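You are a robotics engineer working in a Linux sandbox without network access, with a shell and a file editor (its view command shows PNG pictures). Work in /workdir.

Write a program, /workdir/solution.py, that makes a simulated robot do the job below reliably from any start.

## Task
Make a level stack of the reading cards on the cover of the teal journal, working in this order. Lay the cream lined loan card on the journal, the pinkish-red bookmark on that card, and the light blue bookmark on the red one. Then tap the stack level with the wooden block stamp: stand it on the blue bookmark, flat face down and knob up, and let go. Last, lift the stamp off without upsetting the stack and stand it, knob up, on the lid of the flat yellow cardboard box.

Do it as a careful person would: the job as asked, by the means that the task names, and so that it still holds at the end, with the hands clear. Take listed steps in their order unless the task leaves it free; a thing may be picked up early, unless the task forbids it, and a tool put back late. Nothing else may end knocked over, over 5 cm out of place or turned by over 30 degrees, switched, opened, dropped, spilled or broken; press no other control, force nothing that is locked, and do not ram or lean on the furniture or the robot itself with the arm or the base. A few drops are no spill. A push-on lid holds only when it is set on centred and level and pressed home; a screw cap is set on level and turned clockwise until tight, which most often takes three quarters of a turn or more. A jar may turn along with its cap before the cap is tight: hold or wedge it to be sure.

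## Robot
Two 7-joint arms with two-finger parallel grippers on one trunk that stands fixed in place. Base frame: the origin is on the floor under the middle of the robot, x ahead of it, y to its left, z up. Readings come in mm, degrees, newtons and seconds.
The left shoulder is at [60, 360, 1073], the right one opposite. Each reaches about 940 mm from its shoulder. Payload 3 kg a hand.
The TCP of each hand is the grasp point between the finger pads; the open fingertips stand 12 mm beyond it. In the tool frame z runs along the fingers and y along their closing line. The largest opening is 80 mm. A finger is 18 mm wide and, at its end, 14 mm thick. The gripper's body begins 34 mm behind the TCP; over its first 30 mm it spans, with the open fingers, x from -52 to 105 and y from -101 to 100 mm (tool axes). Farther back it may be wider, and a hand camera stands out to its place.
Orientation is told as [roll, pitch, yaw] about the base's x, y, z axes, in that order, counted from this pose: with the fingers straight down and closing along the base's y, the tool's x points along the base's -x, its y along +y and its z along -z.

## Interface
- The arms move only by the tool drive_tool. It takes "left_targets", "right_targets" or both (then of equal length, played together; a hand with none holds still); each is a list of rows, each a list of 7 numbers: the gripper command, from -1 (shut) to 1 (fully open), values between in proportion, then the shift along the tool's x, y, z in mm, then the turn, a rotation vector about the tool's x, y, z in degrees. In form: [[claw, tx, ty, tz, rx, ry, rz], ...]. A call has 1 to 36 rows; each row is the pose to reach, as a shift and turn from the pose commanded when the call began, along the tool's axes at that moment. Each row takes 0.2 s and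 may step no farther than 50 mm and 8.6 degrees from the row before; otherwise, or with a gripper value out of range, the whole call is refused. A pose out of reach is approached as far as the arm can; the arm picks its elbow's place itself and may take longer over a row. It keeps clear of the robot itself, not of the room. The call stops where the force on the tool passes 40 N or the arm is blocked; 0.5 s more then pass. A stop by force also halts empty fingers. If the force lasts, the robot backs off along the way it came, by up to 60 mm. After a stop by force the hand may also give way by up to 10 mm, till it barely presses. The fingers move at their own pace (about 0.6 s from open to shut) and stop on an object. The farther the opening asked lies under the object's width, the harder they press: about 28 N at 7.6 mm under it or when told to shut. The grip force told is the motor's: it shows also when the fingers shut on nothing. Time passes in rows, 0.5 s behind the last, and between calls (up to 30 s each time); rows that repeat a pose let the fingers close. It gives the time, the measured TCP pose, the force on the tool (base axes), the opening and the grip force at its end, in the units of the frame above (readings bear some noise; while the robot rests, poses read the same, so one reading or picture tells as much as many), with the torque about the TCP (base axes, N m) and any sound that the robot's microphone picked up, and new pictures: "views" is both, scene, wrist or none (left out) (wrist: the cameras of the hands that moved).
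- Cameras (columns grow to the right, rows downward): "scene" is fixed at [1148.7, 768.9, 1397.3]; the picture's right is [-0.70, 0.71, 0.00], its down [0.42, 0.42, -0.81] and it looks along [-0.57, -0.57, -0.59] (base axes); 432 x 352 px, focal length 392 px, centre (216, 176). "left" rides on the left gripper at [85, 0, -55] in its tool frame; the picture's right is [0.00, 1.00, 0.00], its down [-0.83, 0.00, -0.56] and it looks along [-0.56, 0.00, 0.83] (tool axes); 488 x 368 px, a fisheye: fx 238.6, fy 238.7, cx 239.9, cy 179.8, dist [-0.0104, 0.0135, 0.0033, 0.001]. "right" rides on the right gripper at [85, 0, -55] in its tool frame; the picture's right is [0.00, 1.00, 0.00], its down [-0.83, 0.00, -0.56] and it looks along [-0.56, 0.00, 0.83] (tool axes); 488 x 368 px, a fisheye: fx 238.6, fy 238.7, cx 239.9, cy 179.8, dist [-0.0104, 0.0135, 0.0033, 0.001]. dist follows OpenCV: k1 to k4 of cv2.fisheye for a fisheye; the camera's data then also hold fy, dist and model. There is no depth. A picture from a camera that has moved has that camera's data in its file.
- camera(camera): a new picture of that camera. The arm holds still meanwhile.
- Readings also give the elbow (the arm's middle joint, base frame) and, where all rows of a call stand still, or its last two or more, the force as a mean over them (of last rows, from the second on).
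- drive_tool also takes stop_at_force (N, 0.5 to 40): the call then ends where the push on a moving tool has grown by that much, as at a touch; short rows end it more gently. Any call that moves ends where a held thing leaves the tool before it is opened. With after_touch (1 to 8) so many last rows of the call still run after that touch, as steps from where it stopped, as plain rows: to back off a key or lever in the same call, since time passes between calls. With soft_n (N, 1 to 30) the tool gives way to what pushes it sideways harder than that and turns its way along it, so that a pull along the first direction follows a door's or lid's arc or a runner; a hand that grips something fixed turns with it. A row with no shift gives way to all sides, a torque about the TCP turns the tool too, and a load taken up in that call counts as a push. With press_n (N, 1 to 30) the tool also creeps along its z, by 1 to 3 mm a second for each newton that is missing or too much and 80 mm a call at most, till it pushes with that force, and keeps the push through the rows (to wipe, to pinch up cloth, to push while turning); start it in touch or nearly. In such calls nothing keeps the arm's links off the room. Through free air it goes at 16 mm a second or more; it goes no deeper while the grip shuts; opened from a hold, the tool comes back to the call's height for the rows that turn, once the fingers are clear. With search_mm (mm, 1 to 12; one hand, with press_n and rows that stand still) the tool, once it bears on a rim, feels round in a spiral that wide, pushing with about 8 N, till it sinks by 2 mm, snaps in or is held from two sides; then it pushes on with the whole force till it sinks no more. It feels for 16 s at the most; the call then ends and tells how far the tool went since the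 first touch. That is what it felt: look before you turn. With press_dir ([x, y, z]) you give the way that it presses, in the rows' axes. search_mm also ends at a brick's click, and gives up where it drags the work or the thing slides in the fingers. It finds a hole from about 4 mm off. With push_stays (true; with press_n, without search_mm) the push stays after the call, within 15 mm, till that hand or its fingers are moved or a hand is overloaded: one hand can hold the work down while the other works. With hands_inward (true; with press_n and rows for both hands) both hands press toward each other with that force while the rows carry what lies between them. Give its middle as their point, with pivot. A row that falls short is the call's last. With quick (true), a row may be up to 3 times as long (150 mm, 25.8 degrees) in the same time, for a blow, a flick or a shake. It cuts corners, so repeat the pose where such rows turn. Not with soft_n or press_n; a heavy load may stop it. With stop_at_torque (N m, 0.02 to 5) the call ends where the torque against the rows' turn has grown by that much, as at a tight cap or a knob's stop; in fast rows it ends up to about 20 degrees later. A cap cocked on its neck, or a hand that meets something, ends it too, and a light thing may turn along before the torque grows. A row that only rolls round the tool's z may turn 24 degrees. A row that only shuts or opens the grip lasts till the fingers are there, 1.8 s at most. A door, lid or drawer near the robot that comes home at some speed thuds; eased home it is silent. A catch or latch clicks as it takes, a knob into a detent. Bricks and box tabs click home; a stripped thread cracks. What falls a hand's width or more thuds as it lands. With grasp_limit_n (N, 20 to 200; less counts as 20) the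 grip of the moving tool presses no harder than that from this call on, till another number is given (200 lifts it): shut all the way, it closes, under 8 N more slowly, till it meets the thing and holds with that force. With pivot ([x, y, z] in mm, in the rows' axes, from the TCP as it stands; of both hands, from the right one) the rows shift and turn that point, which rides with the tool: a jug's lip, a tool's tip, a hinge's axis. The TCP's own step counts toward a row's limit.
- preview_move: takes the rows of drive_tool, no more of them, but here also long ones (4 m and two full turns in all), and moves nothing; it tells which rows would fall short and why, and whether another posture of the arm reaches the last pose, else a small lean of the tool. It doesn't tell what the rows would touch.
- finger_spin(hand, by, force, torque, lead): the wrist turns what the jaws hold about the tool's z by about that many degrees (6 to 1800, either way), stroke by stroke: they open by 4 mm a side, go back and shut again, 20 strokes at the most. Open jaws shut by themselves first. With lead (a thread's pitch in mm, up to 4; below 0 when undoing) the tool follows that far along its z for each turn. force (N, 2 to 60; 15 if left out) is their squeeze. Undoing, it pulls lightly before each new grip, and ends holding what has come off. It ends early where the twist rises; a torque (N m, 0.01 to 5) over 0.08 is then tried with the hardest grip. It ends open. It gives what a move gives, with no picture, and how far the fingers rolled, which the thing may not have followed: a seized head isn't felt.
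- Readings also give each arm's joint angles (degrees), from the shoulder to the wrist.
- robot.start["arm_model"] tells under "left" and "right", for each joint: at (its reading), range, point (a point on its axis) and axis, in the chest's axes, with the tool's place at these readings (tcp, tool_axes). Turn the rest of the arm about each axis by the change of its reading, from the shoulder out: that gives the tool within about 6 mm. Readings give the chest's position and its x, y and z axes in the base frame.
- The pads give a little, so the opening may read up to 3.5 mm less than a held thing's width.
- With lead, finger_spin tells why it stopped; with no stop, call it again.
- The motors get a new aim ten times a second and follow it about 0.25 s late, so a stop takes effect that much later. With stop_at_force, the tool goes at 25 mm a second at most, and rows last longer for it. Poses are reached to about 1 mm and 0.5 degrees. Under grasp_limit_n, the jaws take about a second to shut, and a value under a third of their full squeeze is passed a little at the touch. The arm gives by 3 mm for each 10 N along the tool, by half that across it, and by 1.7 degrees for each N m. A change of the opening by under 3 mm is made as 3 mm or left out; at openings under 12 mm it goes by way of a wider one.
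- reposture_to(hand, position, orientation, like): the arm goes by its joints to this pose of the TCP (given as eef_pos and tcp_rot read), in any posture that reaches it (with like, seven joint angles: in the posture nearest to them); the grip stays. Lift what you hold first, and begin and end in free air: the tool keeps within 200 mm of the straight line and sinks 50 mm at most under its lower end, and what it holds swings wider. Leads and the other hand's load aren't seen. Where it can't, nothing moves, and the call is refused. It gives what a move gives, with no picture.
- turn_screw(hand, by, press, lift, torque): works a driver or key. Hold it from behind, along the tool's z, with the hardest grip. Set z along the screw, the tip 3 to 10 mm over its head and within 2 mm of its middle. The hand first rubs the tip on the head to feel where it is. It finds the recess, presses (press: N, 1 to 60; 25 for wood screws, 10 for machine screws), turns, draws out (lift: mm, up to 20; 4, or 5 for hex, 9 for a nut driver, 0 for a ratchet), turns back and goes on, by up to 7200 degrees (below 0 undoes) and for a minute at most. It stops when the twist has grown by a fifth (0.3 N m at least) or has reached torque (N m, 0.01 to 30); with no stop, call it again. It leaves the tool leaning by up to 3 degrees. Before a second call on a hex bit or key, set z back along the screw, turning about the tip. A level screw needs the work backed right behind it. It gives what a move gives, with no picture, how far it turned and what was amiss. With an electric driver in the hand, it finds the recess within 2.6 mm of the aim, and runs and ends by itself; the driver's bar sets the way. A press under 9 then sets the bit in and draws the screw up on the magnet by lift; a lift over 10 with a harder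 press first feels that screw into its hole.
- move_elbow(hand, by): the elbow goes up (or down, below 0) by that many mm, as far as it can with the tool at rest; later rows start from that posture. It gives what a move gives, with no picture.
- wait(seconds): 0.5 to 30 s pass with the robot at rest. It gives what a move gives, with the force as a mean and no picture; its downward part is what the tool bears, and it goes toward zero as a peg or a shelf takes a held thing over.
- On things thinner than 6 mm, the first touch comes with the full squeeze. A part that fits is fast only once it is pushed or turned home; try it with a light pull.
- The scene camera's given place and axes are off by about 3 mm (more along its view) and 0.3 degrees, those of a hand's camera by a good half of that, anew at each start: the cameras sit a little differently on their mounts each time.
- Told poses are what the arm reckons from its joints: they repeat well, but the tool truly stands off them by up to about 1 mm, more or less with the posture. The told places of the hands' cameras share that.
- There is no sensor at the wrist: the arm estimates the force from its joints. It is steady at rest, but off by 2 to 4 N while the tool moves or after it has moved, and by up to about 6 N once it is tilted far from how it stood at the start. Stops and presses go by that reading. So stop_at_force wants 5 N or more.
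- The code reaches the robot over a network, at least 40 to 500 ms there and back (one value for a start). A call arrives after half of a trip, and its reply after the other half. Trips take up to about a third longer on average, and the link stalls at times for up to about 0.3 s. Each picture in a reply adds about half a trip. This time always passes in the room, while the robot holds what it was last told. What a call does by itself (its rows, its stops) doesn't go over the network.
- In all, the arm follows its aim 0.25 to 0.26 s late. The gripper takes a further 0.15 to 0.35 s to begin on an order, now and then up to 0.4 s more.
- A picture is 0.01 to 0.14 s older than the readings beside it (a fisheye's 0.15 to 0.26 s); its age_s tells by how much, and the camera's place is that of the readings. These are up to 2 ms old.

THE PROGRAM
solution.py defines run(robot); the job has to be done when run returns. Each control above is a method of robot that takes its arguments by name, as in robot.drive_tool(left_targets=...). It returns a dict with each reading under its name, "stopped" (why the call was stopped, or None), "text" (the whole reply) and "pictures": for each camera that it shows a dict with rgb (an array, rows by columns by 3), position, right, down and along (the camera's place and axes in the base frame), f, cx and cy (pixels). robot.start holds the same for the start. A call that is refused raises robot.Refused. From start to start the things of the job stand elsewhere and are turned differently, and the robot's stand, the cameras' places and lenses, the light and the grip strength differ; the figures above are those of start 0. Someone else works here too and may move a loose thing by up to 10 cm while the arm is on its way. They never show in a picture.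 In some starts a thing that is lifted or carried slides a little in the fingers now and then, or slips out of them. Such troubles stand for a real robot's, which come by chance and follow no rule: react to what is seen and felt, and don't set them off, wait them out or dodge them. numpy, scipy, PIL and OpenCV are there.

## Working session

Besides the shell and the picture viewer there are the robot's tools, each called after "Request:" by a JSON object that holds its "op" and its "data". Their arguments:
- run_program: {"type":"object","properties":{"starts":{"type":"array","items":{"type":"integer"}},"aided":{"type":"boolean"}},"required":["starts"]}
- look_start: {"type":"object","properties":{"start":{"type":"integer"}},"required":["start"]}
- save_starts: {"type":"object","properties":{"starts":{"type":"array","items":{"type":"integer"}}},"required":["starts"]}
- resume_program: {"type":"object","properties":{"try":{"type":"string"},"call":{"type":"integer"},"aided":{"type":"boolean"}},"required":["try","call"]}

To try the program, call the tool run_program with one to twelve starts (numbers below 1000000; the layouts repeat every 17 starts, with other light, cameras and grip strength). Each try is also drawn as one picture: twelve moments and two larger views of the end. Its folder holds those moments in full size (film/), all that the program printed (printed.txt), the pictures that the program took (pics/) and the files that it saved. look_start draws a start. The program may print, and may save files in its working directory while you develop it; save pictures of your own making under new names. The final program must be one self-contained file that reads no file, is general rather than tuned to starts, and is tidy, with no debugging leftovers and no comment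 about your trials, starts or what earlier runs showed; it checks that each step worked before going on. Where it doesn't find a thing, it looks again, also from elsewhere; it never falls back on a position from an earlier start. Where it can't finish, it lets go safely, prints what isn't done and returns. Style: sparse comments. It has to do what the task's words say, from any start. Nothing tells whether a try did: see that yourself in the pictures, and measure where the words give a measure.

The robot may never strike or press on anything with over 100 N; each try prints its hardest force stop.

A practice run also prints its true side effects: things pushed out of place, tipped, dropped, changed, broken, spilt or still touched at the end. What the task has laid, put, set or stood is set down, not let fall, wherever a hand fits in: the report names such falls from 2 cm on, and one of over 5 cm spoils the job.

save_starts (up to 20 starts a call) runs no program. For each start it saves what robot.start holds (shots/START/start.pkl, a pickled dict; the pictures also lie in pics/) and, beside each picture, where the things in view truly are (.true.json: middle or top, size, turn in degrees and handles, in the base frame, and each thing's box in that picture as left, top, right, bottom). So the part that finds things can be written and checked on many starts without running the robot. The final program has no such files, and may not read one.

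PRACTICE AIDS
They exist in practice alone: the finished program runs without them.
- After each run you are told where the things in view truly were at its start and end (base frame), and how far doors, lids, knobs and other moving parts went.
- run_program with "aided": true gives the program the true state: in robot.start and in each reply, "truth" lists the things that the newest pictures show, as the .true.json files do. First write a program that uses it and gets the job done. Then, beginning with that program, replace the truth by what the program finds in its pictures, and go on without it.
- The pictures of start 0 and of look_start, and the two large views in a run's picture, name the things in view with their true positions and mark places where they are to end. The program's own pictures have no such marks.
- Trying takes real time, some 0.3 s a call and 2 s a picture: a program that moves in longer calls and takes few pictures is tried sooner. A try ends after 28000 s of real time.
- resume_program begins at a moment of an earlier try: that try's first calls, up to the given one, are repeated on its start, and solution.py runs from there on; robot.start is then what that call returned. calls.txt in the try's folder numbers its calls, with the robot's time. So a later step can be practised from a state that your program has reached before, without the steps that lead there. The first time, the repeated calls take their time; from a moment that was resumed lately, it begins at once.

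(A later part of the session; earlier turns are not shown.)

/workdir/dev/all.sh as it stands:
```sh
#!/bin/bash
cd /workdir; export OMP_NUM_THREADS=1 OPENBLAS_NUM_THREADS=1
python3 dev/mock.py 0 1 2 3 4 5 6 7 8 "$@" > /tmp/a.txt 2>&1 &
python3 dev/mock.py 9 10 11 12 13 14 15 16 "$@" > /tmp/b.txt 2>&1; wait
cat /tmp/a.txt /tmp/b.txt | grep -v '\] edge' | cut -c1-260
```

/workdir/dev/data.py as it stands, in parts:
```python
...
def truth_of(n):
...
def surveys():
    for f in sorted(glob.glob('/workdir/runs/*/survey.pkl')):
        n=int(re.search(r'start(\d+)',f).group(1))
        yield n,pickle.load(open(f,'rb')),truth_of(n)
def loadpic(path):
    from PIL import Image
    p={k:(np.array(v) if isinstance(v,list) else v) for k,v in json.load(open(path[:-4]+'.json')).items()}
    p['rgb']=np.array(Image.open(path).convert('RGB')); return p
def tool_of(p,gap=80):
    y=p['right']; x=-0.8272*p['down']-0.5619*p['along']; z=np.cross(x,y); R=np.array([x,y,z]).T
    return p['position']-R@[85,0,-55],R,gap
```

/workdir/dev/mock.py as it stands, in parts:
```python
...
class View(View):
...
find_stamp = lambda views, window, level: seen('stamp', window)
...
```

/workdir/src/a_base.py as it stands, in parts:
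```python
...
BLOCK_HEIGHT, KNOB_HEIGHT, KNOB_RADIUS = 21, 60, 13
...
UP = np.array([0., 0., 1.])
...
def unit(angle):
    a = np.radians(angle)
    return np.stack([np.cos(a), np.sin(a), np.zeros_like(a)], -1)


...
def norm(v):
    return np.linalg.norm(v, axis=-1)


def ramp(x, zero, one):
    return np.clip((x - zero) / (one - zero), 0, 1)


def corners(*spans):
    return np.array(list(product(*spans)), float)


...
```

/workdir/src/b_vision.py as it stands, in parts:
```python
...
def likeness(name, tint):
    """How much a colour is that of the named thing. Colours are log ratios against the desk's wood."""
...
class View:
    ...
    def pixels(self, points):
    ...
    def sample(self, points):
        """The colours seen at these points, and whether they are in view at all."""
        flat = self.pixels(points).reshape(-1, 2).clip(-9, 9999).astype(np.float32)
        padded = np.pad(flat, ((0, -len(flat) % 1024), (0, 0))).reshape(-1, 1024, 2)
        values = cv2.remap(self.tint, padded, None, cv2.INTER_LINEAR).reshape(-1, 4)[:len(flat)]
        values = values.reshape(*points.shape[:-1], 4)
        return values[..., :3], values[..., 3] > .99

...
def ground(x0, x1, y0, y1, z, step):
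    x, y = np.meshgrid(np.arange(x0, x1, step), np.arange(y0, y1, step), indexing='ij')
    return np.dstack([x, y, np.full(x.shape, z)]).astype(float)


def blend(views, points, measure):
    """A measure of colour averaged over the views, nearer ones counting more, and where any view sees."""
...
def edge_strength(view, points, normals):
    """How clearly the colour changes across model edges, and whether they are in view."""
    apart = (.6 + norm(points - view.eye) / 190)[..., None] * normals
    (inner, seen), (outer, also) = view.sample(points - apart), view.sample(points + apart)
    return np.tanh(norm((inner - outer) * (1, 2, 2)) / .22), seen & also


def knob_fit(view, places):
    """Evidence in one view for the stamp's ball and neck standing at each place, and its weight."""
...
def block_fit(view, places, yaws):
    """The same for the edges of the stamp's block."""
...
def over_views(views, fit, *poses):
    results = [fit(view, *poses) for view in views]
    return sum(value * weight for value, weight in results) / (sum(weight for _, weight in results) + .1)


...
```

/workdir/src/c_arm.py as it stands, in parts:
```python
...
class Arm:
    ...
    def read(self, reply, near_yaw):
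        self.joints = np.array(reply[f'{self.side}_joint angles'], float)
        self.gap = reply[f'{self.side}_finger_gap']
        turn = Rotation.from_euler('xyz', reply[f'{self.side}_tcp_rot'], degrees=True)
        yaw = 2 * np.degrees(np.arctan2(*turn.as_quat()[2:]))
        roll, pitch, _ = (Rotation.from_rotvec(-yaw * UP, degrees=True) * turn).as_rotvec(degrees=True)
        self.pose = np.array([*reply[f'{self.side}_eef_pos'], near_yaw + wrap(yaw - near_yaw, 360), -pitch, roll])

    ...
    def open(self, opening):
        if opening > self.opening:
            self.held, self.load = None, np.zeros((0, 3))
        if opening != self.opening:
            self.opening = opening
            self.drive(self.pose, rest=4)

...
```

```bash
cd /workdir; head -110 runs/007_start26/printed.txt | cut -c1-200 | sed 's/  */ /g'
```

```text
[1 1s] l 3 [ 520.1 200. 1090.2 0. -0. 0. ] gap 80.0 F [-1 1 0] q [ 9 -11 10 128 2 63 18] 
[2 1s] picture left
[3 4s] l 6 [ 690.8 140.3 1049.2 0. -0.1 0. ] gap 80.0 F [ 1 -1 1] q [11 22 10 92 -4 67 22] 
[4 4s] picture left
[5 6s] l 6 [ 689.4 339.6 1050.4 0. -0. 0. ] gap 80.0 F [1 0 0] q [ -2 15 4 102 -1 63 3] 
[6 6s] picture left
[7 8s] l 6 [ 639.2 540.4 1050.2 0. -0. 0. ] gap 80.0 F [-1 0 2] q [-14 11 -4 107 1 62 -18] 
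[8 8s] picture left
[9 11s] l 6 [ 401.7 449.4 1049.6 0. -0. 0. ] gap 80.0 F [-2 -1 0] q [-13 -34 -2 154 -1 59 -14] 
[10 13s] r 4 [ 520.4 -200.2 1090.3 0. -0. -0.1] gap 80.0 F [-2 0 0] q [ 11 -11 7 128 2 63 18] 
[11 13s] picture right
[12 15s] r 6 [ 690.2 -139.5 1048.6 0.1 -0.2 -0.1] gap 80.0 F [0 0 1] q [13 22 8 92 -3 67 21] 
[13 15s] picture right
[14 17s] r 6 [ 689.3 -340.1 1050.5 0.1 -0.1 0.2] gap 80.0 F [-1 0 1] q [ 0 15 2 102 0 63 2] 
[15 17s] picture right
[16 19s] r 6 [ 639. -539.8 1049.7 -0.3 0.4 0.1] gap 80.0 F [1 2 0] q [-12 11 -6 108 1 61 -18] 
[17 19s] picture right
[18 22s] r 6 [ 400.4 -450.5 1050.6 0.1 -0.1 -0.1] gap 80.0 F [0 2 1] q [-11 -34 -4 154 -2 60 -13] 
[19 22s] edge 0.702539166162006 (array([548.50700549, 0.40134421, 760. ]), np.float64(-2.0))
[19 22s] flat box 0.87 0.88 [ 626.4 -469.9 760. ] 14.4
[19 22s] flat journal 0.92 0.97 [693.1 -29.8 760. ] 64.4
[19 22s] flat card 0.96 0.99 [708.4 400.5 760. ] 50.5
[19 22s] flat red 0.86 0.97 [578.6 -29.5 760. ] 85.1
[19 22s] flat blue 0.84 0.99 [ 622.5 -215.6 760. ] 32.0
[19 22s] stamp [((0.5), [990.0, -455.0]), ((0.49), [989.0, -486.0]), ((0.47), [1040.0, -483.0])]
[19 22s] route 1 [[402.0, 449.0, 1050.0, 0.0], [524.0, 328.0, 936.0, 0.0], [646.0, 207.0, 822.0, 0.0]] 2.1 83.0
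[20 39s] l 15 [645.2 207.4 822.4 0. -0. 0. ] gap 80.0 F [-1 -1 1] q [ 5 32 10 115 -9 34 20] 
[21 41s] l 5 [645.3 207.5 822.4 0. -0. 0. ] gap 20.0 F [-1 -1 1] q [ 5 32 10 115 -9 34 20] 
[22 44s] l 8 {'stop_at_force': 6} [645.6 207.1 786.7 0. -0. 0. ] gap 20.0 F [0 0 2] q [ 6 36 9 114 -10 31 21] 
[23 47s] l 20 {'stop_at_force': 5} [645.9 207.5 772.2 0. -0. 0. ] gap 20.0 F [0 0 3] q [ 6 38 8 113 -10 30 21] stopped in row 12 (left hand): the force on the tool changed by as much as w
[24 48s] l 3 [645. 206.6 841.2 0.1 -0. 0. ] gap 20.0 F [-1 -2 0] q [ 5 29 10 115 -8 36 20] 
[24 48s] edge 0.7030006799547682 (array([548.50700549, 0.40134421, 759.9 ]), np.float64(-2.0))
[24 48s] flat box 0.87 0.88 [ 626.4 -469.9 759.9] 14.4
[24 48s] flat journal 0.92 0.97 [693.2 -29.8 759.9] 64.4
[24 48s] flat card 0.96 0.99 [708.5 400.6 759.9] 50.5
[24 48s] flat red 0.86 0.97 [578.6 -29.4 759.9] 85.1
[24 48s] flat blue 0.84 0.99 [ 622.5 -215.6 759.9] 32.0
[24 48s] stamp [((0.5), [990.0, -455.0]), ((0.48), [989.0, -485.0]), ((0.47), [1040.0, -483.0])]
[24 48s] edge grips [(np.float64(3.0), np.float64(405.0), -30), (np.float64(3.0), np.float64(405.0), -30), (np.float64(3.0), np.float64(445.0), -16), (np.float64(3.0), np.float64(405.0), -16)] [ 5. -
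[24 48s] plan card left 1.4 [ 0. 0. 13. 270. 0. 0.] 80 [648. 403. 760.] -30
[24 48s] route 1 [[645.0, 207.0, 841.0, 0.0], [677.0, 304.0, 842.0, -20.0], [708.0, 401.0, 843.0, -40.0]] 1.1 69.0
[25 64s] l 11 [709.3 400.8 843.1 -39.5 0.1 -0.2] gap 20.0 F [-2 0 0] q [-16 36 14 104 -12 42 -36] 
[26 66s] l 5 [709.3 400.8 843.5 -39.5 0.1 -0.2] gap 80.0 F [-2 0 2] q [-16 36 14 104 -12 42 -36] 
[27 66s] picture left
[27 66s] flat card 0.98 1.0 [709.7 401. 759.9] 50.2
[28 67s] l 1 [709.7 400.9 827.8 -40. -0.1 0.3] gap 80.0 F [-1 -1 2] q [-16 37 13 104 -13 40 -36] 
[29 70s] l 10 {'stop_at_force': 6} [709.7 401.3 778.3 -39.5 -0. -0.2] gap 80.0 F [0 0 2] q [-15 43 12 102 -14 36 -35] 
[30 72s] l 8 {'stop_at_force': 5} [709.7 401.2 773.1 -40. -0. 0. ] gap 80.0 F [0 0 0] q [-15 44 12 102 -14 36 -35] stopped in row 7 (left hand): the force on the tool changed by as much as was
[31 74s] l 3 {'press_n': 12} [710.7 401.2 772.9 -40. 0.2 0. ] gap 80.0 F [-2 0 12] q [-15 44 12 102 -14 36 -35] 
[32 77s] l 13 {'press_n': 12} [678.3 400.1 773.1 -82.6 -0. 0.1] gap 79.3 F [ 3 -2 14] q [-24 41 20 109 -24 33 -71] 
[33 80s] l 12 {'press_n': 12} [ 648.2 403.3 773. -120. -0.4 0.1] gap 79.4 F [ 5 -1 11] q [ -31 40 26 115 -33 32 -102] 
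[34 82s] l 7 [ 646.7 403.3 836.9 -120.4 0.2 -0.5] gap 80.0 F [-1 0 0] q [ -36 32 31 118 -27 38 -107] 
[35 82s] picture left
[35 82s] flat card 0.98 1.0 [654.6 409.7 759.9] 167.6
[35 82s] edge grips [(np.float64(1.0), np.float64(452.0), -12), (np.float64(1.3), np.float64(452.0), -12), (np.float64(1.4), np.float64(492.0), -12), (np.float64(1.4), np.float64(492.0), -12)] [ -1. -
[35 82s] plan card left 0.7 [ 0. 0. 13. 0. 0. 0.] 20 [587. 452. 760.] -12
[35 82s] route 1 [[647.0, 403.0, 837.0, -120.0], [651.0, 406.0, 840.0, -66.0], [655.0, 410.0, 843.0, -12.0]] 0.6 81.0
[36 88s] l 12 [650.2 406.7 840.4 -60.8 0.3 -0.2] gap 80.0 F [ 0 -1 0] q [-25 29 20 118 -16 36 -55] 
[37 91s] l 11 [655. 409.9 842.1 -12.6 -0. -0.2] gap 80.0 F [-1 -1 1] q [-16 28 11 117 -9 36 -12] 
[38 94s] l 5 [655. 410. 842.2 -12.6 -0. -0.2] gap 20.2 F [-1 -1 1] q [-16 28 11 117 -9 36 -12] 
[39 94s] picture left
[39 94s] flat card 0.95 1.0 [651.8 409.6 759.9] 167.6
[40 95s] l 1 [652.4 409.4 828.7 -12.6 0.1 -0.1] gap 20.2 F [-1 0 2] q [-16 30 11 117 -9 34 -11] 
[41 98s] l 11 {'stop_at_force': 6} [651.2 410.1 777.9 -12.1 -0. 0.3] gap 20.2 F [-2 0 2] q [-14 36 9 116 -11 29 -9] 
[42 100s] l 8 {'stop_at_force': 5} [651.4 410. 773.3 -12.1 0. 0.2] gap 20.2 F [-1 -1 2] q [-14 36 8 116 -11 28 -9] stopped in row 6 (left hand): the force on the tool changed by as much as
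[43 101s] l 3 {'press_n': 6} [651.4 410. 773.2 -12.1 0. 0.2] gap 20.2 F [-2 -1 6] q [-14 36 8 116 -11 28 -9] 
[44 105s] l 17 {'press_n': 6} [588.4 451.8 773.1 -12.6 0.1 0.1] gap 20.3 F [ 2 -2 6] q [-19 30 8 128 -11 22 -14] 
[45 107s] l 7 [587. 452.8 840.6 -12.6 -0. -0.3] gap 20.2 F [ 0 0 -1] q [-22 21 11 130 -7 30 -18] 
[46 107s] picture left
[46 107s] flat card 0.97 1.0 [590.4 449.8 759.9] 166.7
[46 107s] edge grips [(np.float64(-1.9), np.float64(450.0), -13), (np.float64(-1.8), np.float64(450.0), -13), (np.float64(-0.4), np.float64(450.0), -13), (np.float64(0.5), np.float64(450.0), -13)] [ -
[46 107s] route 2 [[587.0, 453.0, 841.0, -13.0], [528.0, 452.0, 925.0, -13.0], [470.0, 451.0, 1010.0, -13.0]] 1.0 104.0
[47 112s] l 9 [ 470.3 450.5 1009.9 -12.6 -0. -0.3] gap 20.2 F [ 0 -1 0] q [-24 -18 11 147 5 51 -29] 
[48 114s] l 5 [ 470.4 450.5 1009.9 -12.6 -0. -0.4] gap 30.1 F [ 0 -1 0] q [-24 -18 11 147 5 51 -29] 
[48 114s] left reposture [505.3 470.3 961.7 76.7 -0. -45.1] [ -4. -10. -7. 152. 106. 17. -35.] like [ -0. -10. -11. 152. 106. 16. -35.] None
[49 120s] l 12 [502.9 470.2 760.5 76.6 0.3 -89.8] gap 30.1 F [ 7 -1 4] q [-17 46 -12 146 140 104 -91] 
[50 123s] l 8 {'stop_at_force': 6} [540.2 461.9 760.9 76.8 0. -90.3] gap 30.1 F [ 6 -2 4] q [-16 46 -10 142 143 100 -89] 
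[51 125s] l 5 [540.2 461.9 760.9 76.3 -0. -90.3] gap 1.0 F [ 6 -2 4] q [-16 46 -10 142 143 100 -89] 
[52 128s] l 14 [557.3 457.8 857.9 77.1 -0.1 -57.8] gap 1.0 F [4 0 2] q [ -5 14 -11 144 139 40 -70] 
[52 128s] lay [0.] [693. -30. 777.] -116
[52 128s] route 1 [[557.0, 458.0, 858.0, 77.0], [633.0, 231.0, 858.0, 26.0], [710.0, 4.0, 858.0, -26.0]] 23.9 38.0
[53 132s] l 14 [639.9 212.6 858.5 21.2 -0. -57.8] gap 1.0 F [3 1 3] q [ 5 27 0 123 94 50 -53] 
[54 135s] l 13 [709.7 4.1 860.1 -25.5 0.2 -58.2] gap 1.0 F [1 1 1] q [ 14 59 3 66 56 78 -34] 
[55 135s] picture left
[55 135s] flat journal 0.95 0.8 [690.9 -29.7 759.9] 64.6
[55 135s] lay [0.] [691. -30. 777.] -115
[56 138s] l 6 [706.8 4.9 839.5 -25.5 0.1 -58.2] gap 1.0 F [2 0 3] q [ 14 61 4 66 56 76 -35] 
[57 140s] l 5 [706.9 4.8 839.6 -25.2 -0.5 -58.2] gap 14.0 F [3 0 2] q [ 14 61 4 66 56 77 -35] 
[58 142s] l 5 [706.9 4.8 839.6 -25.2 -0.5 -58.2] gap 30.0 F [3 0 2] q [ 14 61 4 66 56 77 -35] 
[59 144s] l 5 [706.9 4.8 839.6 -25.2 -0.5 -58.2] gap 55.0 F [3 0 2] q [ 14 61 4 66 56 77 -35] 
[60 146s] l 5 [706.9 4.8 839.6 -25.2 -0.5 -58.2] gap 80.0 F [3 0 2] q [ 14 61 4 66 56 77 -35] 
[61 150s] l 16 [717.6 25.5 826.8 -25.4 0.1 -44.7] gap 80.0 F [-2 -1 2] q [ 20 58 -4 68 51 71 -33] 
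[62 152s] l 5 [721. 34.4 896.8 -25.7 0.1 -45.1] gap 80.0 F [0 0 1] q [ 19 52 -4 70 49 75 -30] 
[62 152s] route 2 [[721.0, 34.0, 897.0, -26.0], [596.0, 138.0, 953.0, -26.0], [470.0, 242.0, 1010.0, -26.0]] 1.7 90.0
[63 155s] l 13 [ 468.6 241.9 1009.3 -25.8 0.2 -45.2] gap 80.0 F [1 0 1] q [ 13 -5 -13 137 40 75 -46] 
[63 155s] left reposture [ 449.8 242.2 1010.4 0. 0.1 0. ] [ 16. -20. 1. 149. 0. 50. 17.] like [ 17. -20. -0. 149. -0. 50. 17.] None
[63 155s] route 1 [[450.0, 242.0, 1010.0, 0.0], [570.0, 106.0, 935.0, 10.0], [691.0, -30.0, 860.0, 20.0]] 2.0 128.0
[64 161s] l 15 [690.6 -30.5 859. 19.3 0.2 0.1] gap 80.0 F [-2 -1 -1] q [28 49 5 76 -4 55 53] 
[65 161s] picture left
[65 161s] flat journal 0.78 0.82 [689.7 -30.5 759.9] 64.3
[65 161s] flat card 0.66 0.64 [713.4 -41.9 777.4] 64.4
[65 161s] plan card left 0.3 [ 0. 0. 13. 90. 0. 0.] 80 [690. -30. 777.] 64
[65 161s] route 1 [[691.0, -30.0, 859.0, 19.0], [702.0, -36.0, 860.0, -3.0], [713.0, -42.0, 860.0, -26.0]] 0.3 127.0
[66 165s] l 11 [713.8 -41. 860.6 -25.3 -0.3 -0. ] gap 80.0 F [-2 0 0] q [ 24 56 12 65 -11 61 11] 
[67 165s] picture left
[67 165s] flat card 0.66 0.5 [689.4 -29.3 777.4] 64.7
[67 165s] flat card 0.62 0.39 [696.9 -42.1 759.9] 64.7
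[67 165s] route 1 [[714.0, -41.0, 861.0, -25.0], [699.0, -41.0, 901.0, -25.0], [684.0, -41.0, 941.0, -25.0]] 0.4 130.0
[67 165s] route 1 [[714.0, -41.0, 861.0, -25.0], [699.0, -41.0, 901.0, -25.0], [684.0, -41.0, 941.0, -25.0]] 0.4 130.0
[68 168s] l 7 [683.6 -41. 941. -25.3 -0.3 -0. ] gap 80.0 F [ 1 -2 0] q [ 23 44 13 74 -10 64 12] 
```

View /workdir/runs/007_start26/film.png

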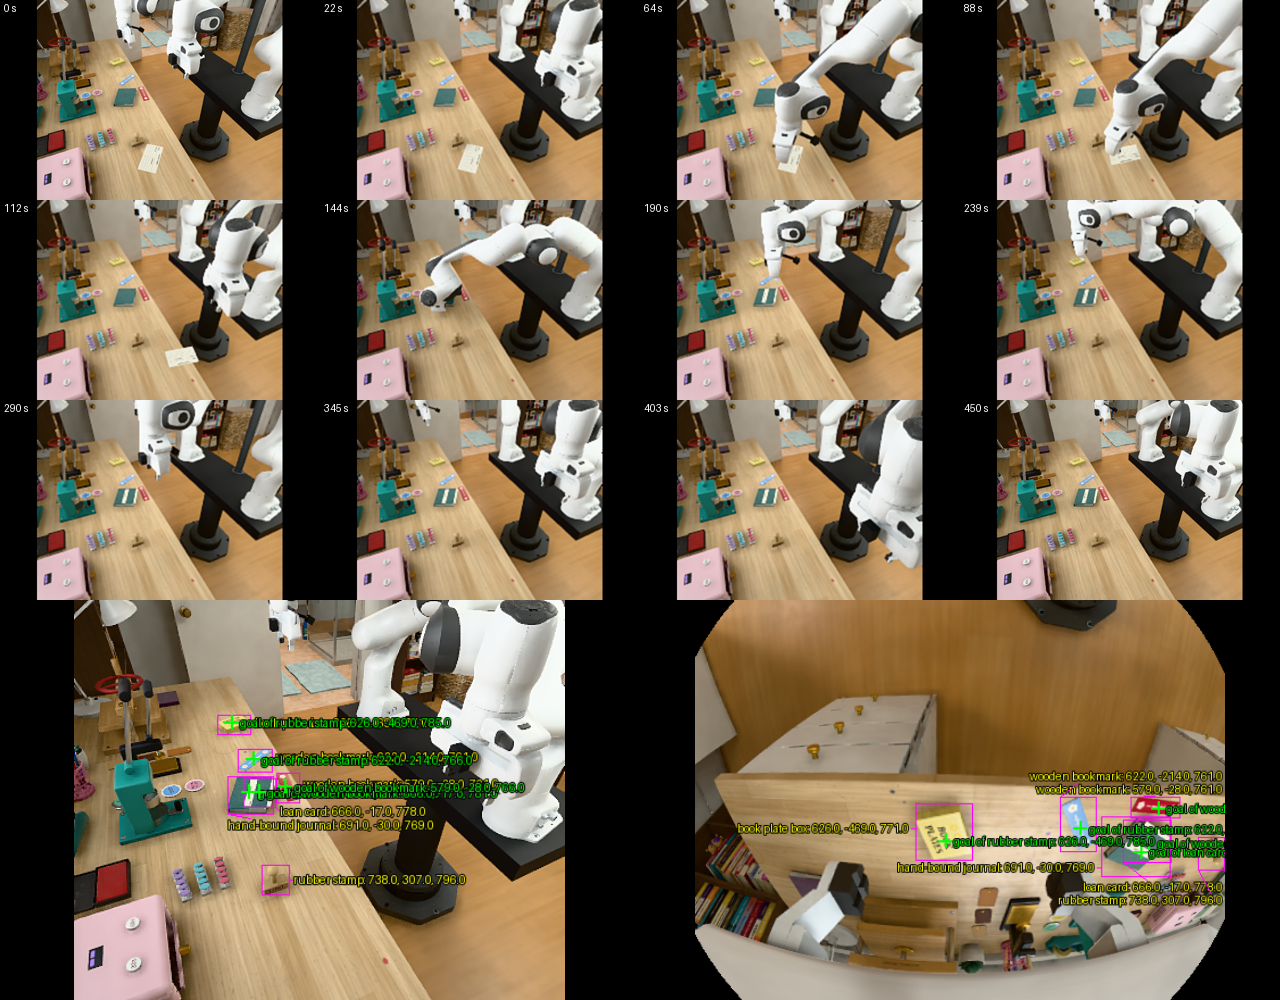

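```bash
cd /workdir && ls runs/007_start26 | head -20 | tr '\n' ' '; ls -la --time-style=full-iso runs/007_start26/pics | awk '{print $7,$9}' | sed -n '4,400p' | grep png | awk 'NR%8==1' | cut -c1-8,19- | tr '\n' ';'; cat > dev/looks.py <<'E'
import sys,pickle,numpy as np
from PIL import Image
run=sys.argv[1]; ims=[Image.fromarray(np.asarray(pickle.load(open(f'/workdir/runs/{run}/look{int(n):03d}.pkl','rb'))['picture']['rgb'])) for n in sys.argv[2:]]
c=min(3,len(ims)); S=Image.new('RGB',(488*c,368*((len(ims)+c-1)//c)))
for k,i in enumerate(ims): S.paste(i,(488*(k%c),368*(k//c)))
S.save('/workdir/dev/o.png')
E
python3 dev/looks.py 007_start26 55 65 67
```

```text
calls.txt film film.png look002.pkl look004.pkl look006.pkl look008.pkl look011.pkl look013.pkl look015.pkl look017.pkl look027.pkl look035.pkl look039.pkl look046.pkl look055.pkl look065.pkl look067.pkl look069.pkl look071.pkl 00:00:00 000_left.png;00:00:00 015_right.png;00:00:00 074_left.png;00:00:00 112_left.png;00:00:00 143_left.png;00:00:00 166_right.png;00:00:00 184_right.png;00:00:00 203_right.png;00:00:00 222_right.png;00:00:00 239_left.png;00:00:00 256_left.png;
```

View /workdir/dev/o.png

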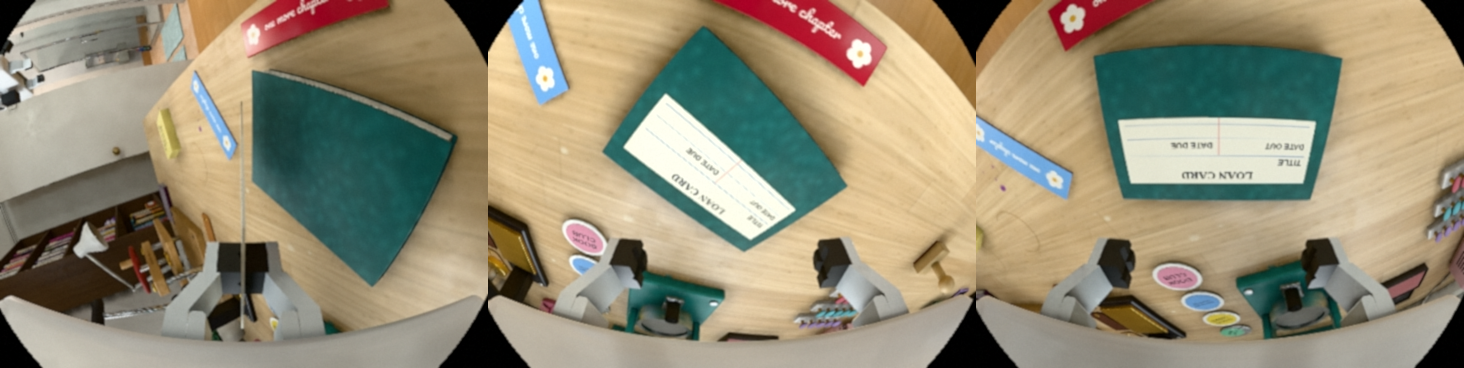

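```bash
cd /workdir && ls runs/005_start0/pics | grep left.png | tr '\n' ' '; grep -n "flat card\|plan card\|press_n" runs/007_start26/printed.txt | sed -n '14,40p' | cut -c1-130; cat > dev/t7.py <<'E'
import sys; sys.path.insert(0,'/workdir/dev')
from data import *
import glob
for f in sorted(glob.glob('/workdir/src/*.py'))+['/workdir/dev/debug.py']: exec(open(f).read())
from PIL import Image
def rect(p,J,z):
    v=View(p); a,b=np.meshgrid(np.arange(-75,75,.5),np.arange(-90,90,.5),indexing='ij')
    P=np.array([*J[:2],z])+a[...,None]*unit(J[2])+b[...,None]*unit(J[2]+90)
    im=cv2.remap(np.asarray(p['rgb']),v.pixels(P).astype(np.float32),None,cv2.INTER_CUBIC); im[150,::6]=(255,0,0); im[::6,180]=(255,0,0); return im
T=[rect(pickle.load(open(f'runs/007_start26/look{n:03d}.pkl','rb'))['picture'],(691,-30,154),778) for n in (65,67)]
fs=sorted(glob.glob('runs/005_start0/pics/*left.png'))
for f in fs:
    p=loadpic(f)
    if norm(p['position'][:2]-(674,190))<120 and abs(tool_of(p)[1][2,2]+1)<.02: T.append(rect(p,(674,190,-137),778)); print(f)
T=T[:8]; T+=[T[0]*0]*(8-len(T))
Image.fromarray(np.vstack([np.hstack(T[:4]),np.hstack(T[4:])])).save('dev/o.png')
E
python3 dev/t7.py
```

```text
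085_left.png 090_left.png 097_left.png 100_left.png 101_left.png 105_left.png 106_left.png 107_left.png 108_left.png 112_left.png 114_left.png 115_left.png 116_left.png 117_left.png 119_left.png 120_left.png 121_left.png 123_left.png 124_left.png 126_left.png 128_left.png 134_left.png 101:[65 161s] flat card 0.66 0.64 [713.4 -41.9 777.4] 64.4
102:[65 161s] plan card left 0.3 [ 0.  0. 13. 90.  0.  0.] 80 [690. -30. 777.] 64
106:[67 165s] flat card 0.66 0.5 [689.4 -29.3 777.4] 64.7
107:[67 165s] flat card 0.62 0.39 [696.9 -42.1 759.9] 64.7
112:[69 168s] flat card 0.67 0.51 [689.7 -29.2 777.4] 64.6
113:[69 168s] flat card 0.65 0.28 [709.2 -36.8 759.9] 77.6
118:[71 170s] flat card 0.68 0.61 [713.3 -40.3 777.4] 64.5
124:[76 180s] l 3 {'press_n': 12} [713.9 -40.6 790.5 -25.6   0.3   0. ] gap 80.0 F [-2  2 12] q [ 25  62  10  64 -11  55  11] 
125:[77 183s] l 9 {'press_n': 12} [691.3 -31.4 790.3 -25.6   0.5  -0. ] gap 80.0 F [ 5 -1 12] q [ 24  56  10  75 -12  50  12] 
137:[83 190s] flat card 0.43 0.8 [665.9 -20.  777.4] 64.9
140:[84 193s] plan card left 0.2 [ 0.  0. 13. 90.  0.  0.] 80 [686. -28. 777.] 65
152:[90 200s] flat card 0.43 0.8 [665.9 -19.5 777.4] 65.1
158:[95 210s] l 3 {'press_n': 12} [666.5 -19.4 790.5 -24.6  -0.    0. ] gap 79.9 F [-3  1 12] q [ 24  51  10  84 -10  46  13] 
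159:[96 213s] l 9 {'press_n': 12} [685.7 -28.7 790.5 -25.1   0.2  -0. ] gap 79.9 F [-5  1 10] q [ 25  55  10  77 -10  49  12] 
163:[98 215s] flat card 0.64 0.66 [713.  -42.5 777.4] 64.1
164:[98 215s] plan card left 0.2 [ 0.  0. 13. 90.  0.  0.] 80 [691. -30. 777.] 64
168:[100 218s] flat card 0.63 0.62 [712.8 -42.6 777.4] 64.4
172:[104 225s] l 3 {'press_n': 12} [713.4 -43.2 790.4 -25.4   0.2   0. ] gap 80.0 F [-1  1 11] q [ 26  62   9  63 -10  55  10] 
173:[105 227s] l 9 {'press_n': 12} [693.4 -30.6 790.4 -25.8   0.3   0. ] gap 80.0 F [ 4 -3 12] q [ 25  57   9  74 -10  50  11] 
runs/005_start0/pics/085_left.png
runs/005_start0/pics/090_left.png
runs/005_start0/pics/097_left.png
runs/005_start0/pics/108_left.png
runs/005_start0/pics/112_left.png
runs/005_start0/pics/114_left.png
```

View /workdir/dev/o.png

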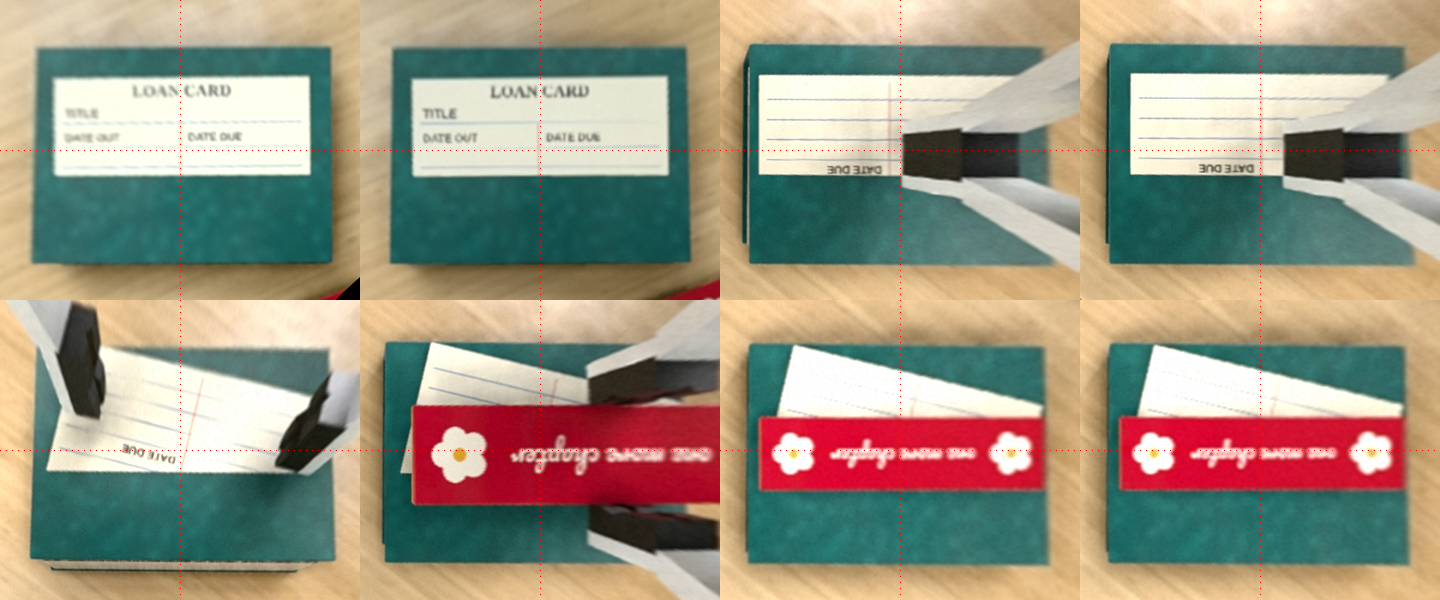

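```bash
cd /workdir
cat > dev/lib.py <<'E'
import sys,glob,time; sys.path.insert(0,'/workdir/dev')
from data import *
for f in sorted(glob.glob('/workdir/src/*.py'))+['/workdir/dev/debug.py']: exec(compile(open(f).read(),f,'exec'))
from PIL import Image
def survey_sets(pattern='*'):
    """(label, wrist views, scene view, truth)"""
    for n,rs,T in surveys():
        if glob.fnmatch.fnmatch(f'006_start{n}',pattern):
            pics=[r['pictures'][c] for r in rs for c in('left','right')]
            yield f'006_start{n}',[View(p,tool_of(p)) for p in pics],View(rs[0]['pictures']['scene']),T
    for f in sorted(glob.glob(f'/workdir/runs/{pattern}/views1.pkl')):
        pics=pickle.load(open(f,'rb')); n=int(f.split('start')[1].split('/')[0])
        yield f.split('/')[-2],[View(p,tool_of(p)) for p in pics[:-1]],View(pics[-1]),truth_of(n)
def crops(views,at,half=30,scale=3):
    out=[]
    for v in views:
        u=v.pixels(np.array(at,float)); im=cv2.getRectSubPix(np.asarray(v.picture['rgb']),(2*half,2*half),(float(np.clip(u[0],0,487)),float(np.clip(u[1],0,367))))
        if v.sample(np.array([at],float))[1][0]: out.append(cv2.resize(im,None,fx=scale,fy=scale,interpolation=cv2.INTER_CUBIC))
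    return out
E
cat > dev/t8.py <<'E'
exec(open('/workdir/dev/lib.py').read())
for lab,V,S,T in survey_sets('007*'):
    at=np.array([*T['stamp'][0],760.]); yaw=T['stamp'][1]
    for v in V:
        k,w=knob_fit(v,at[None]); b,w2=block_fit(v,at[None],np.array([yaw]))
        t,s=v.sample(at+np.array([[60],[40],[12]])*UP)
        if w[0]>0: print(v.eye.round(),k.round(2),b.round(2),w.round(2),t.round(2).tolist(),likeness('stamp',t).round(1))
    Image.fromarray(np.hstack(crops(V,at+35*UP))).save('dev/o.png')
    print(blend(V,(at+KNOB_HEIGHT*UP)[None],lambda t:likeness('stamp',t)), blend(V,(at+12*UP)[None],lambda t:t[...,0].clip(-.6,.1)))
    find_stamp(V,(at[0]-60,at[0]+60,at[1]-60,at[1]+60),760.)
E
python3 dev/t8.py | sed 's/\([0-9]\.[0-9][0-9]\)[0-9]*/\1/g'
```

```text
[ 405.  225. 1092.] [0.51] [0.66] [0.47] [[-0.15, 0.01, 0.07], [-0.40, 0.07, 0.21], [-0.20, 0.00, 0.01]] [1. 1. 1.]
[ 434.  200. 1146.] [0.37] [0.67] [0.43] [[-0.09, 0.01, 0.05], [-0.41, 0.07, 0.23], [-0.27, 0.01, 0.07]] [1. 1. 1.]
[ 604.  140. 1105.] [0.14] [0.72] [0.71] [[-0.03, 0.00, 0.03], [-0.40, 0.09, 0.23], [-0.38, 0.05, 0.15]] [1. 1. 1.]
[ 604.  339. 1106.] [0.47] [0.6] [0.89] [[-0.02, 0.00, 0.03], [-0.17, 0.02, 0.10], [-0.28, 0.05, 0.15]] [1. 1. 1.]
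[ 554.  540. 1106.] [0.34] [0.8] [0.53] [[-0.15, 0.01, 0.09], [-0.44, 0.05, 0.21], [-0.50, 0.05, 0.18]] [1. 1. 1.]
[ 435. -201. 1145.] [0.34] [0.82] [0.2] [[-0.23, 0.03, 0.10], [-0.43, 0.07, 0.27], [-0.38, 0.02, 0.14]] [1. 1. 1.]
[ 604. -141. 1105.] [0.33] [0.82] [0.3] [[-0.25, 0.05, 0.12], [-0.51, 0.10, 0.31], [-0.28, 0.03, 0.10]] [1. 1. 1.]
(array([1.]), array([ True])) (array([-0.33]), array([ True]))
[0 0s] stamp [((0.55), [736.0, 308.0]), ((0.33), [721.0, 297.0]), ((0.31), [731.0, 290.0])]
```

View /workdir/dev/o.png

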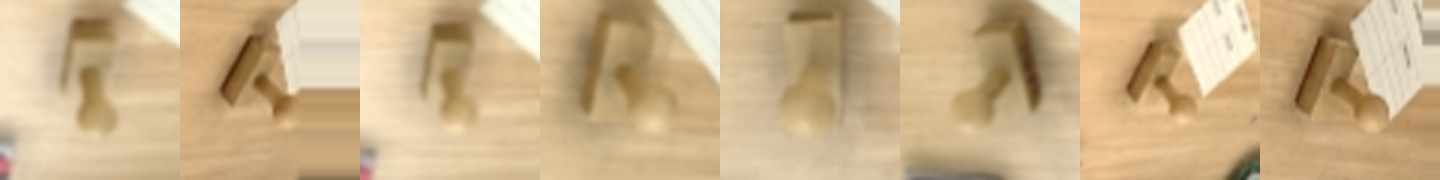

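```bash
cd /workdir && cat > dev/t9.py <<'E'
exec(open('/workdir/dev/lib.py').read())
for lab,V,S,T in survey_sets():
    t0=time.time(); level=760.
    grid=ground(400,1050,-750,750,level,3)
    wood = blend(V, grid + KNOB_HEIGHT * UP, lambda tint: likeness('stamp', tint))[0]
    shade = blend(V, grid + 12 * UP, lambda tint: tint[..., 0].clip(-.6, .1))[0]
    hopeful = (wood > .6) & (ndimage.uniform_filter(shade, 7) < -.03)
    knob = np.full(hopeful.shape, -1.); knob[hopeful] = over_views(V, knob_fit, grid[hopeful])
    peaks = np.argwhere((knob == ndimage.maximum_filter(knob, 7)) & (knob > 0))
    out=[]
    for rank,peak in enumerate(sorted(map(tuple, peaks), key=lambda i: -knob[i])[:30]):
        at, yaw = grid[peak], 0.
        for shifts, turns in (((-2, 0, 2), np.arange(0, 180, 10)), ((-1, 0, 1), (-6, -3, 0, 3, 6))):
            tries = corners(shifts, shifts, (0,), turns); places, yaws = at + tries[:, :3], yaw + tries[:, 3]
            k,b=over_views(V, knob_fit, places),over_views(V, block_fit, places, yaws); i=(k+b).argmax(); at,yaw=places[i],yaws[i]
        ring=at+np.concatenate([r*unit(np.arange(0,360,10.)) for r in (45,58)])
        bare=blend(V,ring,lambda t:likeness('desk',t)*ramp(t[...,0],-.42,-.28))[0].mean()
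        rough=np.mean([edge_strength(v,ring,unit(np.tile(np.arange(0,360,10.),2)+45))[0].mean() for v in V if v.sample(ring)[1].all()] or [9])
        out.append((round((k[i]+b[i])/2,2),rank,round(k[i],2),round(b[i],2),'bare',round(bare,2),'rough',round(rough,2),at[:2].round().tolist(),bool(norm(at[:2]-T['stamp'][0])<9)))
    out.sort(reverse=True)
    f=lambda o:str(o[:-1]).replace('np.float64','').replace('(','').replace(')','').replace("'",'').replace(',','')
    print(lab,'%.0fs'%(time.time()-t0),hopeful.sum(),'TRUE',[f(o) for o in out if o[-1]][:1],'\n      ',[f(o) for o in out if not o[-1]][:3])
E
OMP_NUM_THREADS=1 python3 dev/t9.py
```

```text
006_start17 6s 50330 TRUE ['0.76 0 0.74 0.78 bare 0.59 rough 0.49 [870.0 451.0]'] 
       ['0.54 1 0.48 0.59 bare 0.48 rough 0.52 [856.0 426.0]', '0.5 3 0.48 0.52 bare 0.16 rough 0.63 [1044.0 -141.0]', '0.49 2 0.47 0.51 bare 0.05 rough 0.67 [1040.0 -183.0]']
006_start18 6s 38635 TRUE ['0.66 0 0.59 0.73 bare 0.89 rough 0.32 [882.0 121.0]'] 
       ['0.45 5 0.36 0.53 bare 0.1 rough 0.54 [995.0 -442.0]', '0.41 27 0.27 0.56 bare 0.18 rough 0.53 [963.0 -431.0]', '0.4 26 0.27 0.53 bare 0.29 rough 0.48 [946.0 -358.0]']
006_start19 6s 42161 TRUE ['0.59 0 0.48 0.7 bare 0.94 rough 0.21 [780.0 83.0]'] 
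       ['0.48 12 0.3 0.65 bare 0.3 rough 0.28 [476.0 378.0]', '0.46 24 0.27 0.64 bare 0.06 rough 0.7 [1004.0 -255.0]', '0.43 15 0.29 0.57 bare 0.33 rough 0.38 [1036.0 312.0]']
006_start20 5s 35385 TRUE ['0.69 0 0.64 0.74 bare 0.71 rough 0.4 [873.0 277.0]'] 
       ['0.4 6 0.34 0.47 bare 0.76 rough 0.32 [875.0 300.0]', '0.39 5 0.35 0.44 bare 0.84 rough 0.27 [851.0 288.0]', '0.37 2 0.42 0.31 bare 0.29 rough 0.35 [448.0 -413.0]']
006_start21 7s 41040 TRUE ['0.62 0 0.46 0.78 bare 0.59 rough 0.5 [791.0 142.0]'] 
       ['0.44 27 0.25 0.64 bare 0.56 rough 0.58 [769.0 136.0]', '0.43 1 0.37 0.49 bare 0.0 rough 0.43 [1029.0 -743.0]', '0.42 13 0.27 0.56 bare 0.0 rough 0.38 [993.0 -739.0]']
006_start22 6s 38877 TRUE ['0.74 0 0.62 0.87 bare 0.72 rough 0.41 [814.0 105.0]'] 
       ['0.52 3 0.45 0.58 bare 0.1 rough 0.65 [989.0 -228.0]', '0.49 5 0.38 0.6 bare 0.21 rough 0.53 [987.0 -296.0]', '0.47 8 0.37 0.58 bare 0.04 rough 0.52 [1034.0 -334.0]']
006_start23 7s 45340 TRUE ['0.64 0 0.58 0.69 bare 0.94 rough 0.25 [940.0 165.0]'] 
       ['0.45 8 0.33 0.56 bare 0.19 rough 0.58 [1046.0 -407.0]', '0.45 3 0.37 0.53 bare 0.27 rough 0.51 [1014.0 -402.0]', '0.44 1 0.43 0.44 bare 0.15 rough 0.44 [1025.0 -424.0]']
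006_start24 6s 37813 TRUE ['0.68 0 0.6 0.77 bare 0.92 rough 0.23 [802.0 90.0]'] 
       ['0.49 2 0.39 0.58 bare 0.35 rough 0.5 [990.0 -359.0]', '0.47 3 0.35 0.58 bare 0.3 rough 0.5 [1019.0 -361.0]', '0.42 21 0.29 0.54 bare 0.47 rough 0.52 [989.0 -292.0]']
006_start25 6s 39761 TRUE ['0.71 0 0.64 0.79 bare 0.78 rough 0.4 [814.0 89.0]'] 
       ['0.44 3 0.42 0.46 bare 0.16 rough 0.59 [1037.0 -263.0]', '0.42 2 0.39 0.45 bare 0.1 rough 0.57 [1019.0 -411.0]', '0.41 24 0.27 0.54 bare 0.18 rough 0.58 [964.0 -351.0]']
007_start26 6s 38231 TRUE ['0.55 7 0.38 0.71 bare 0.83 rough 0.26 [736.0 308.0]'] 
       ['0.5 10 0.34 0.65 bare 0.3 rough 0.61 [978.0 -368.0]', '0.49 17 0.33 0.65 bare 0.26 rough 0.49 [993.0 -465.0]', '0.49 4 0.38 0.6 bare 0.28 rough 0.51 [986.0 -455.0]']
```

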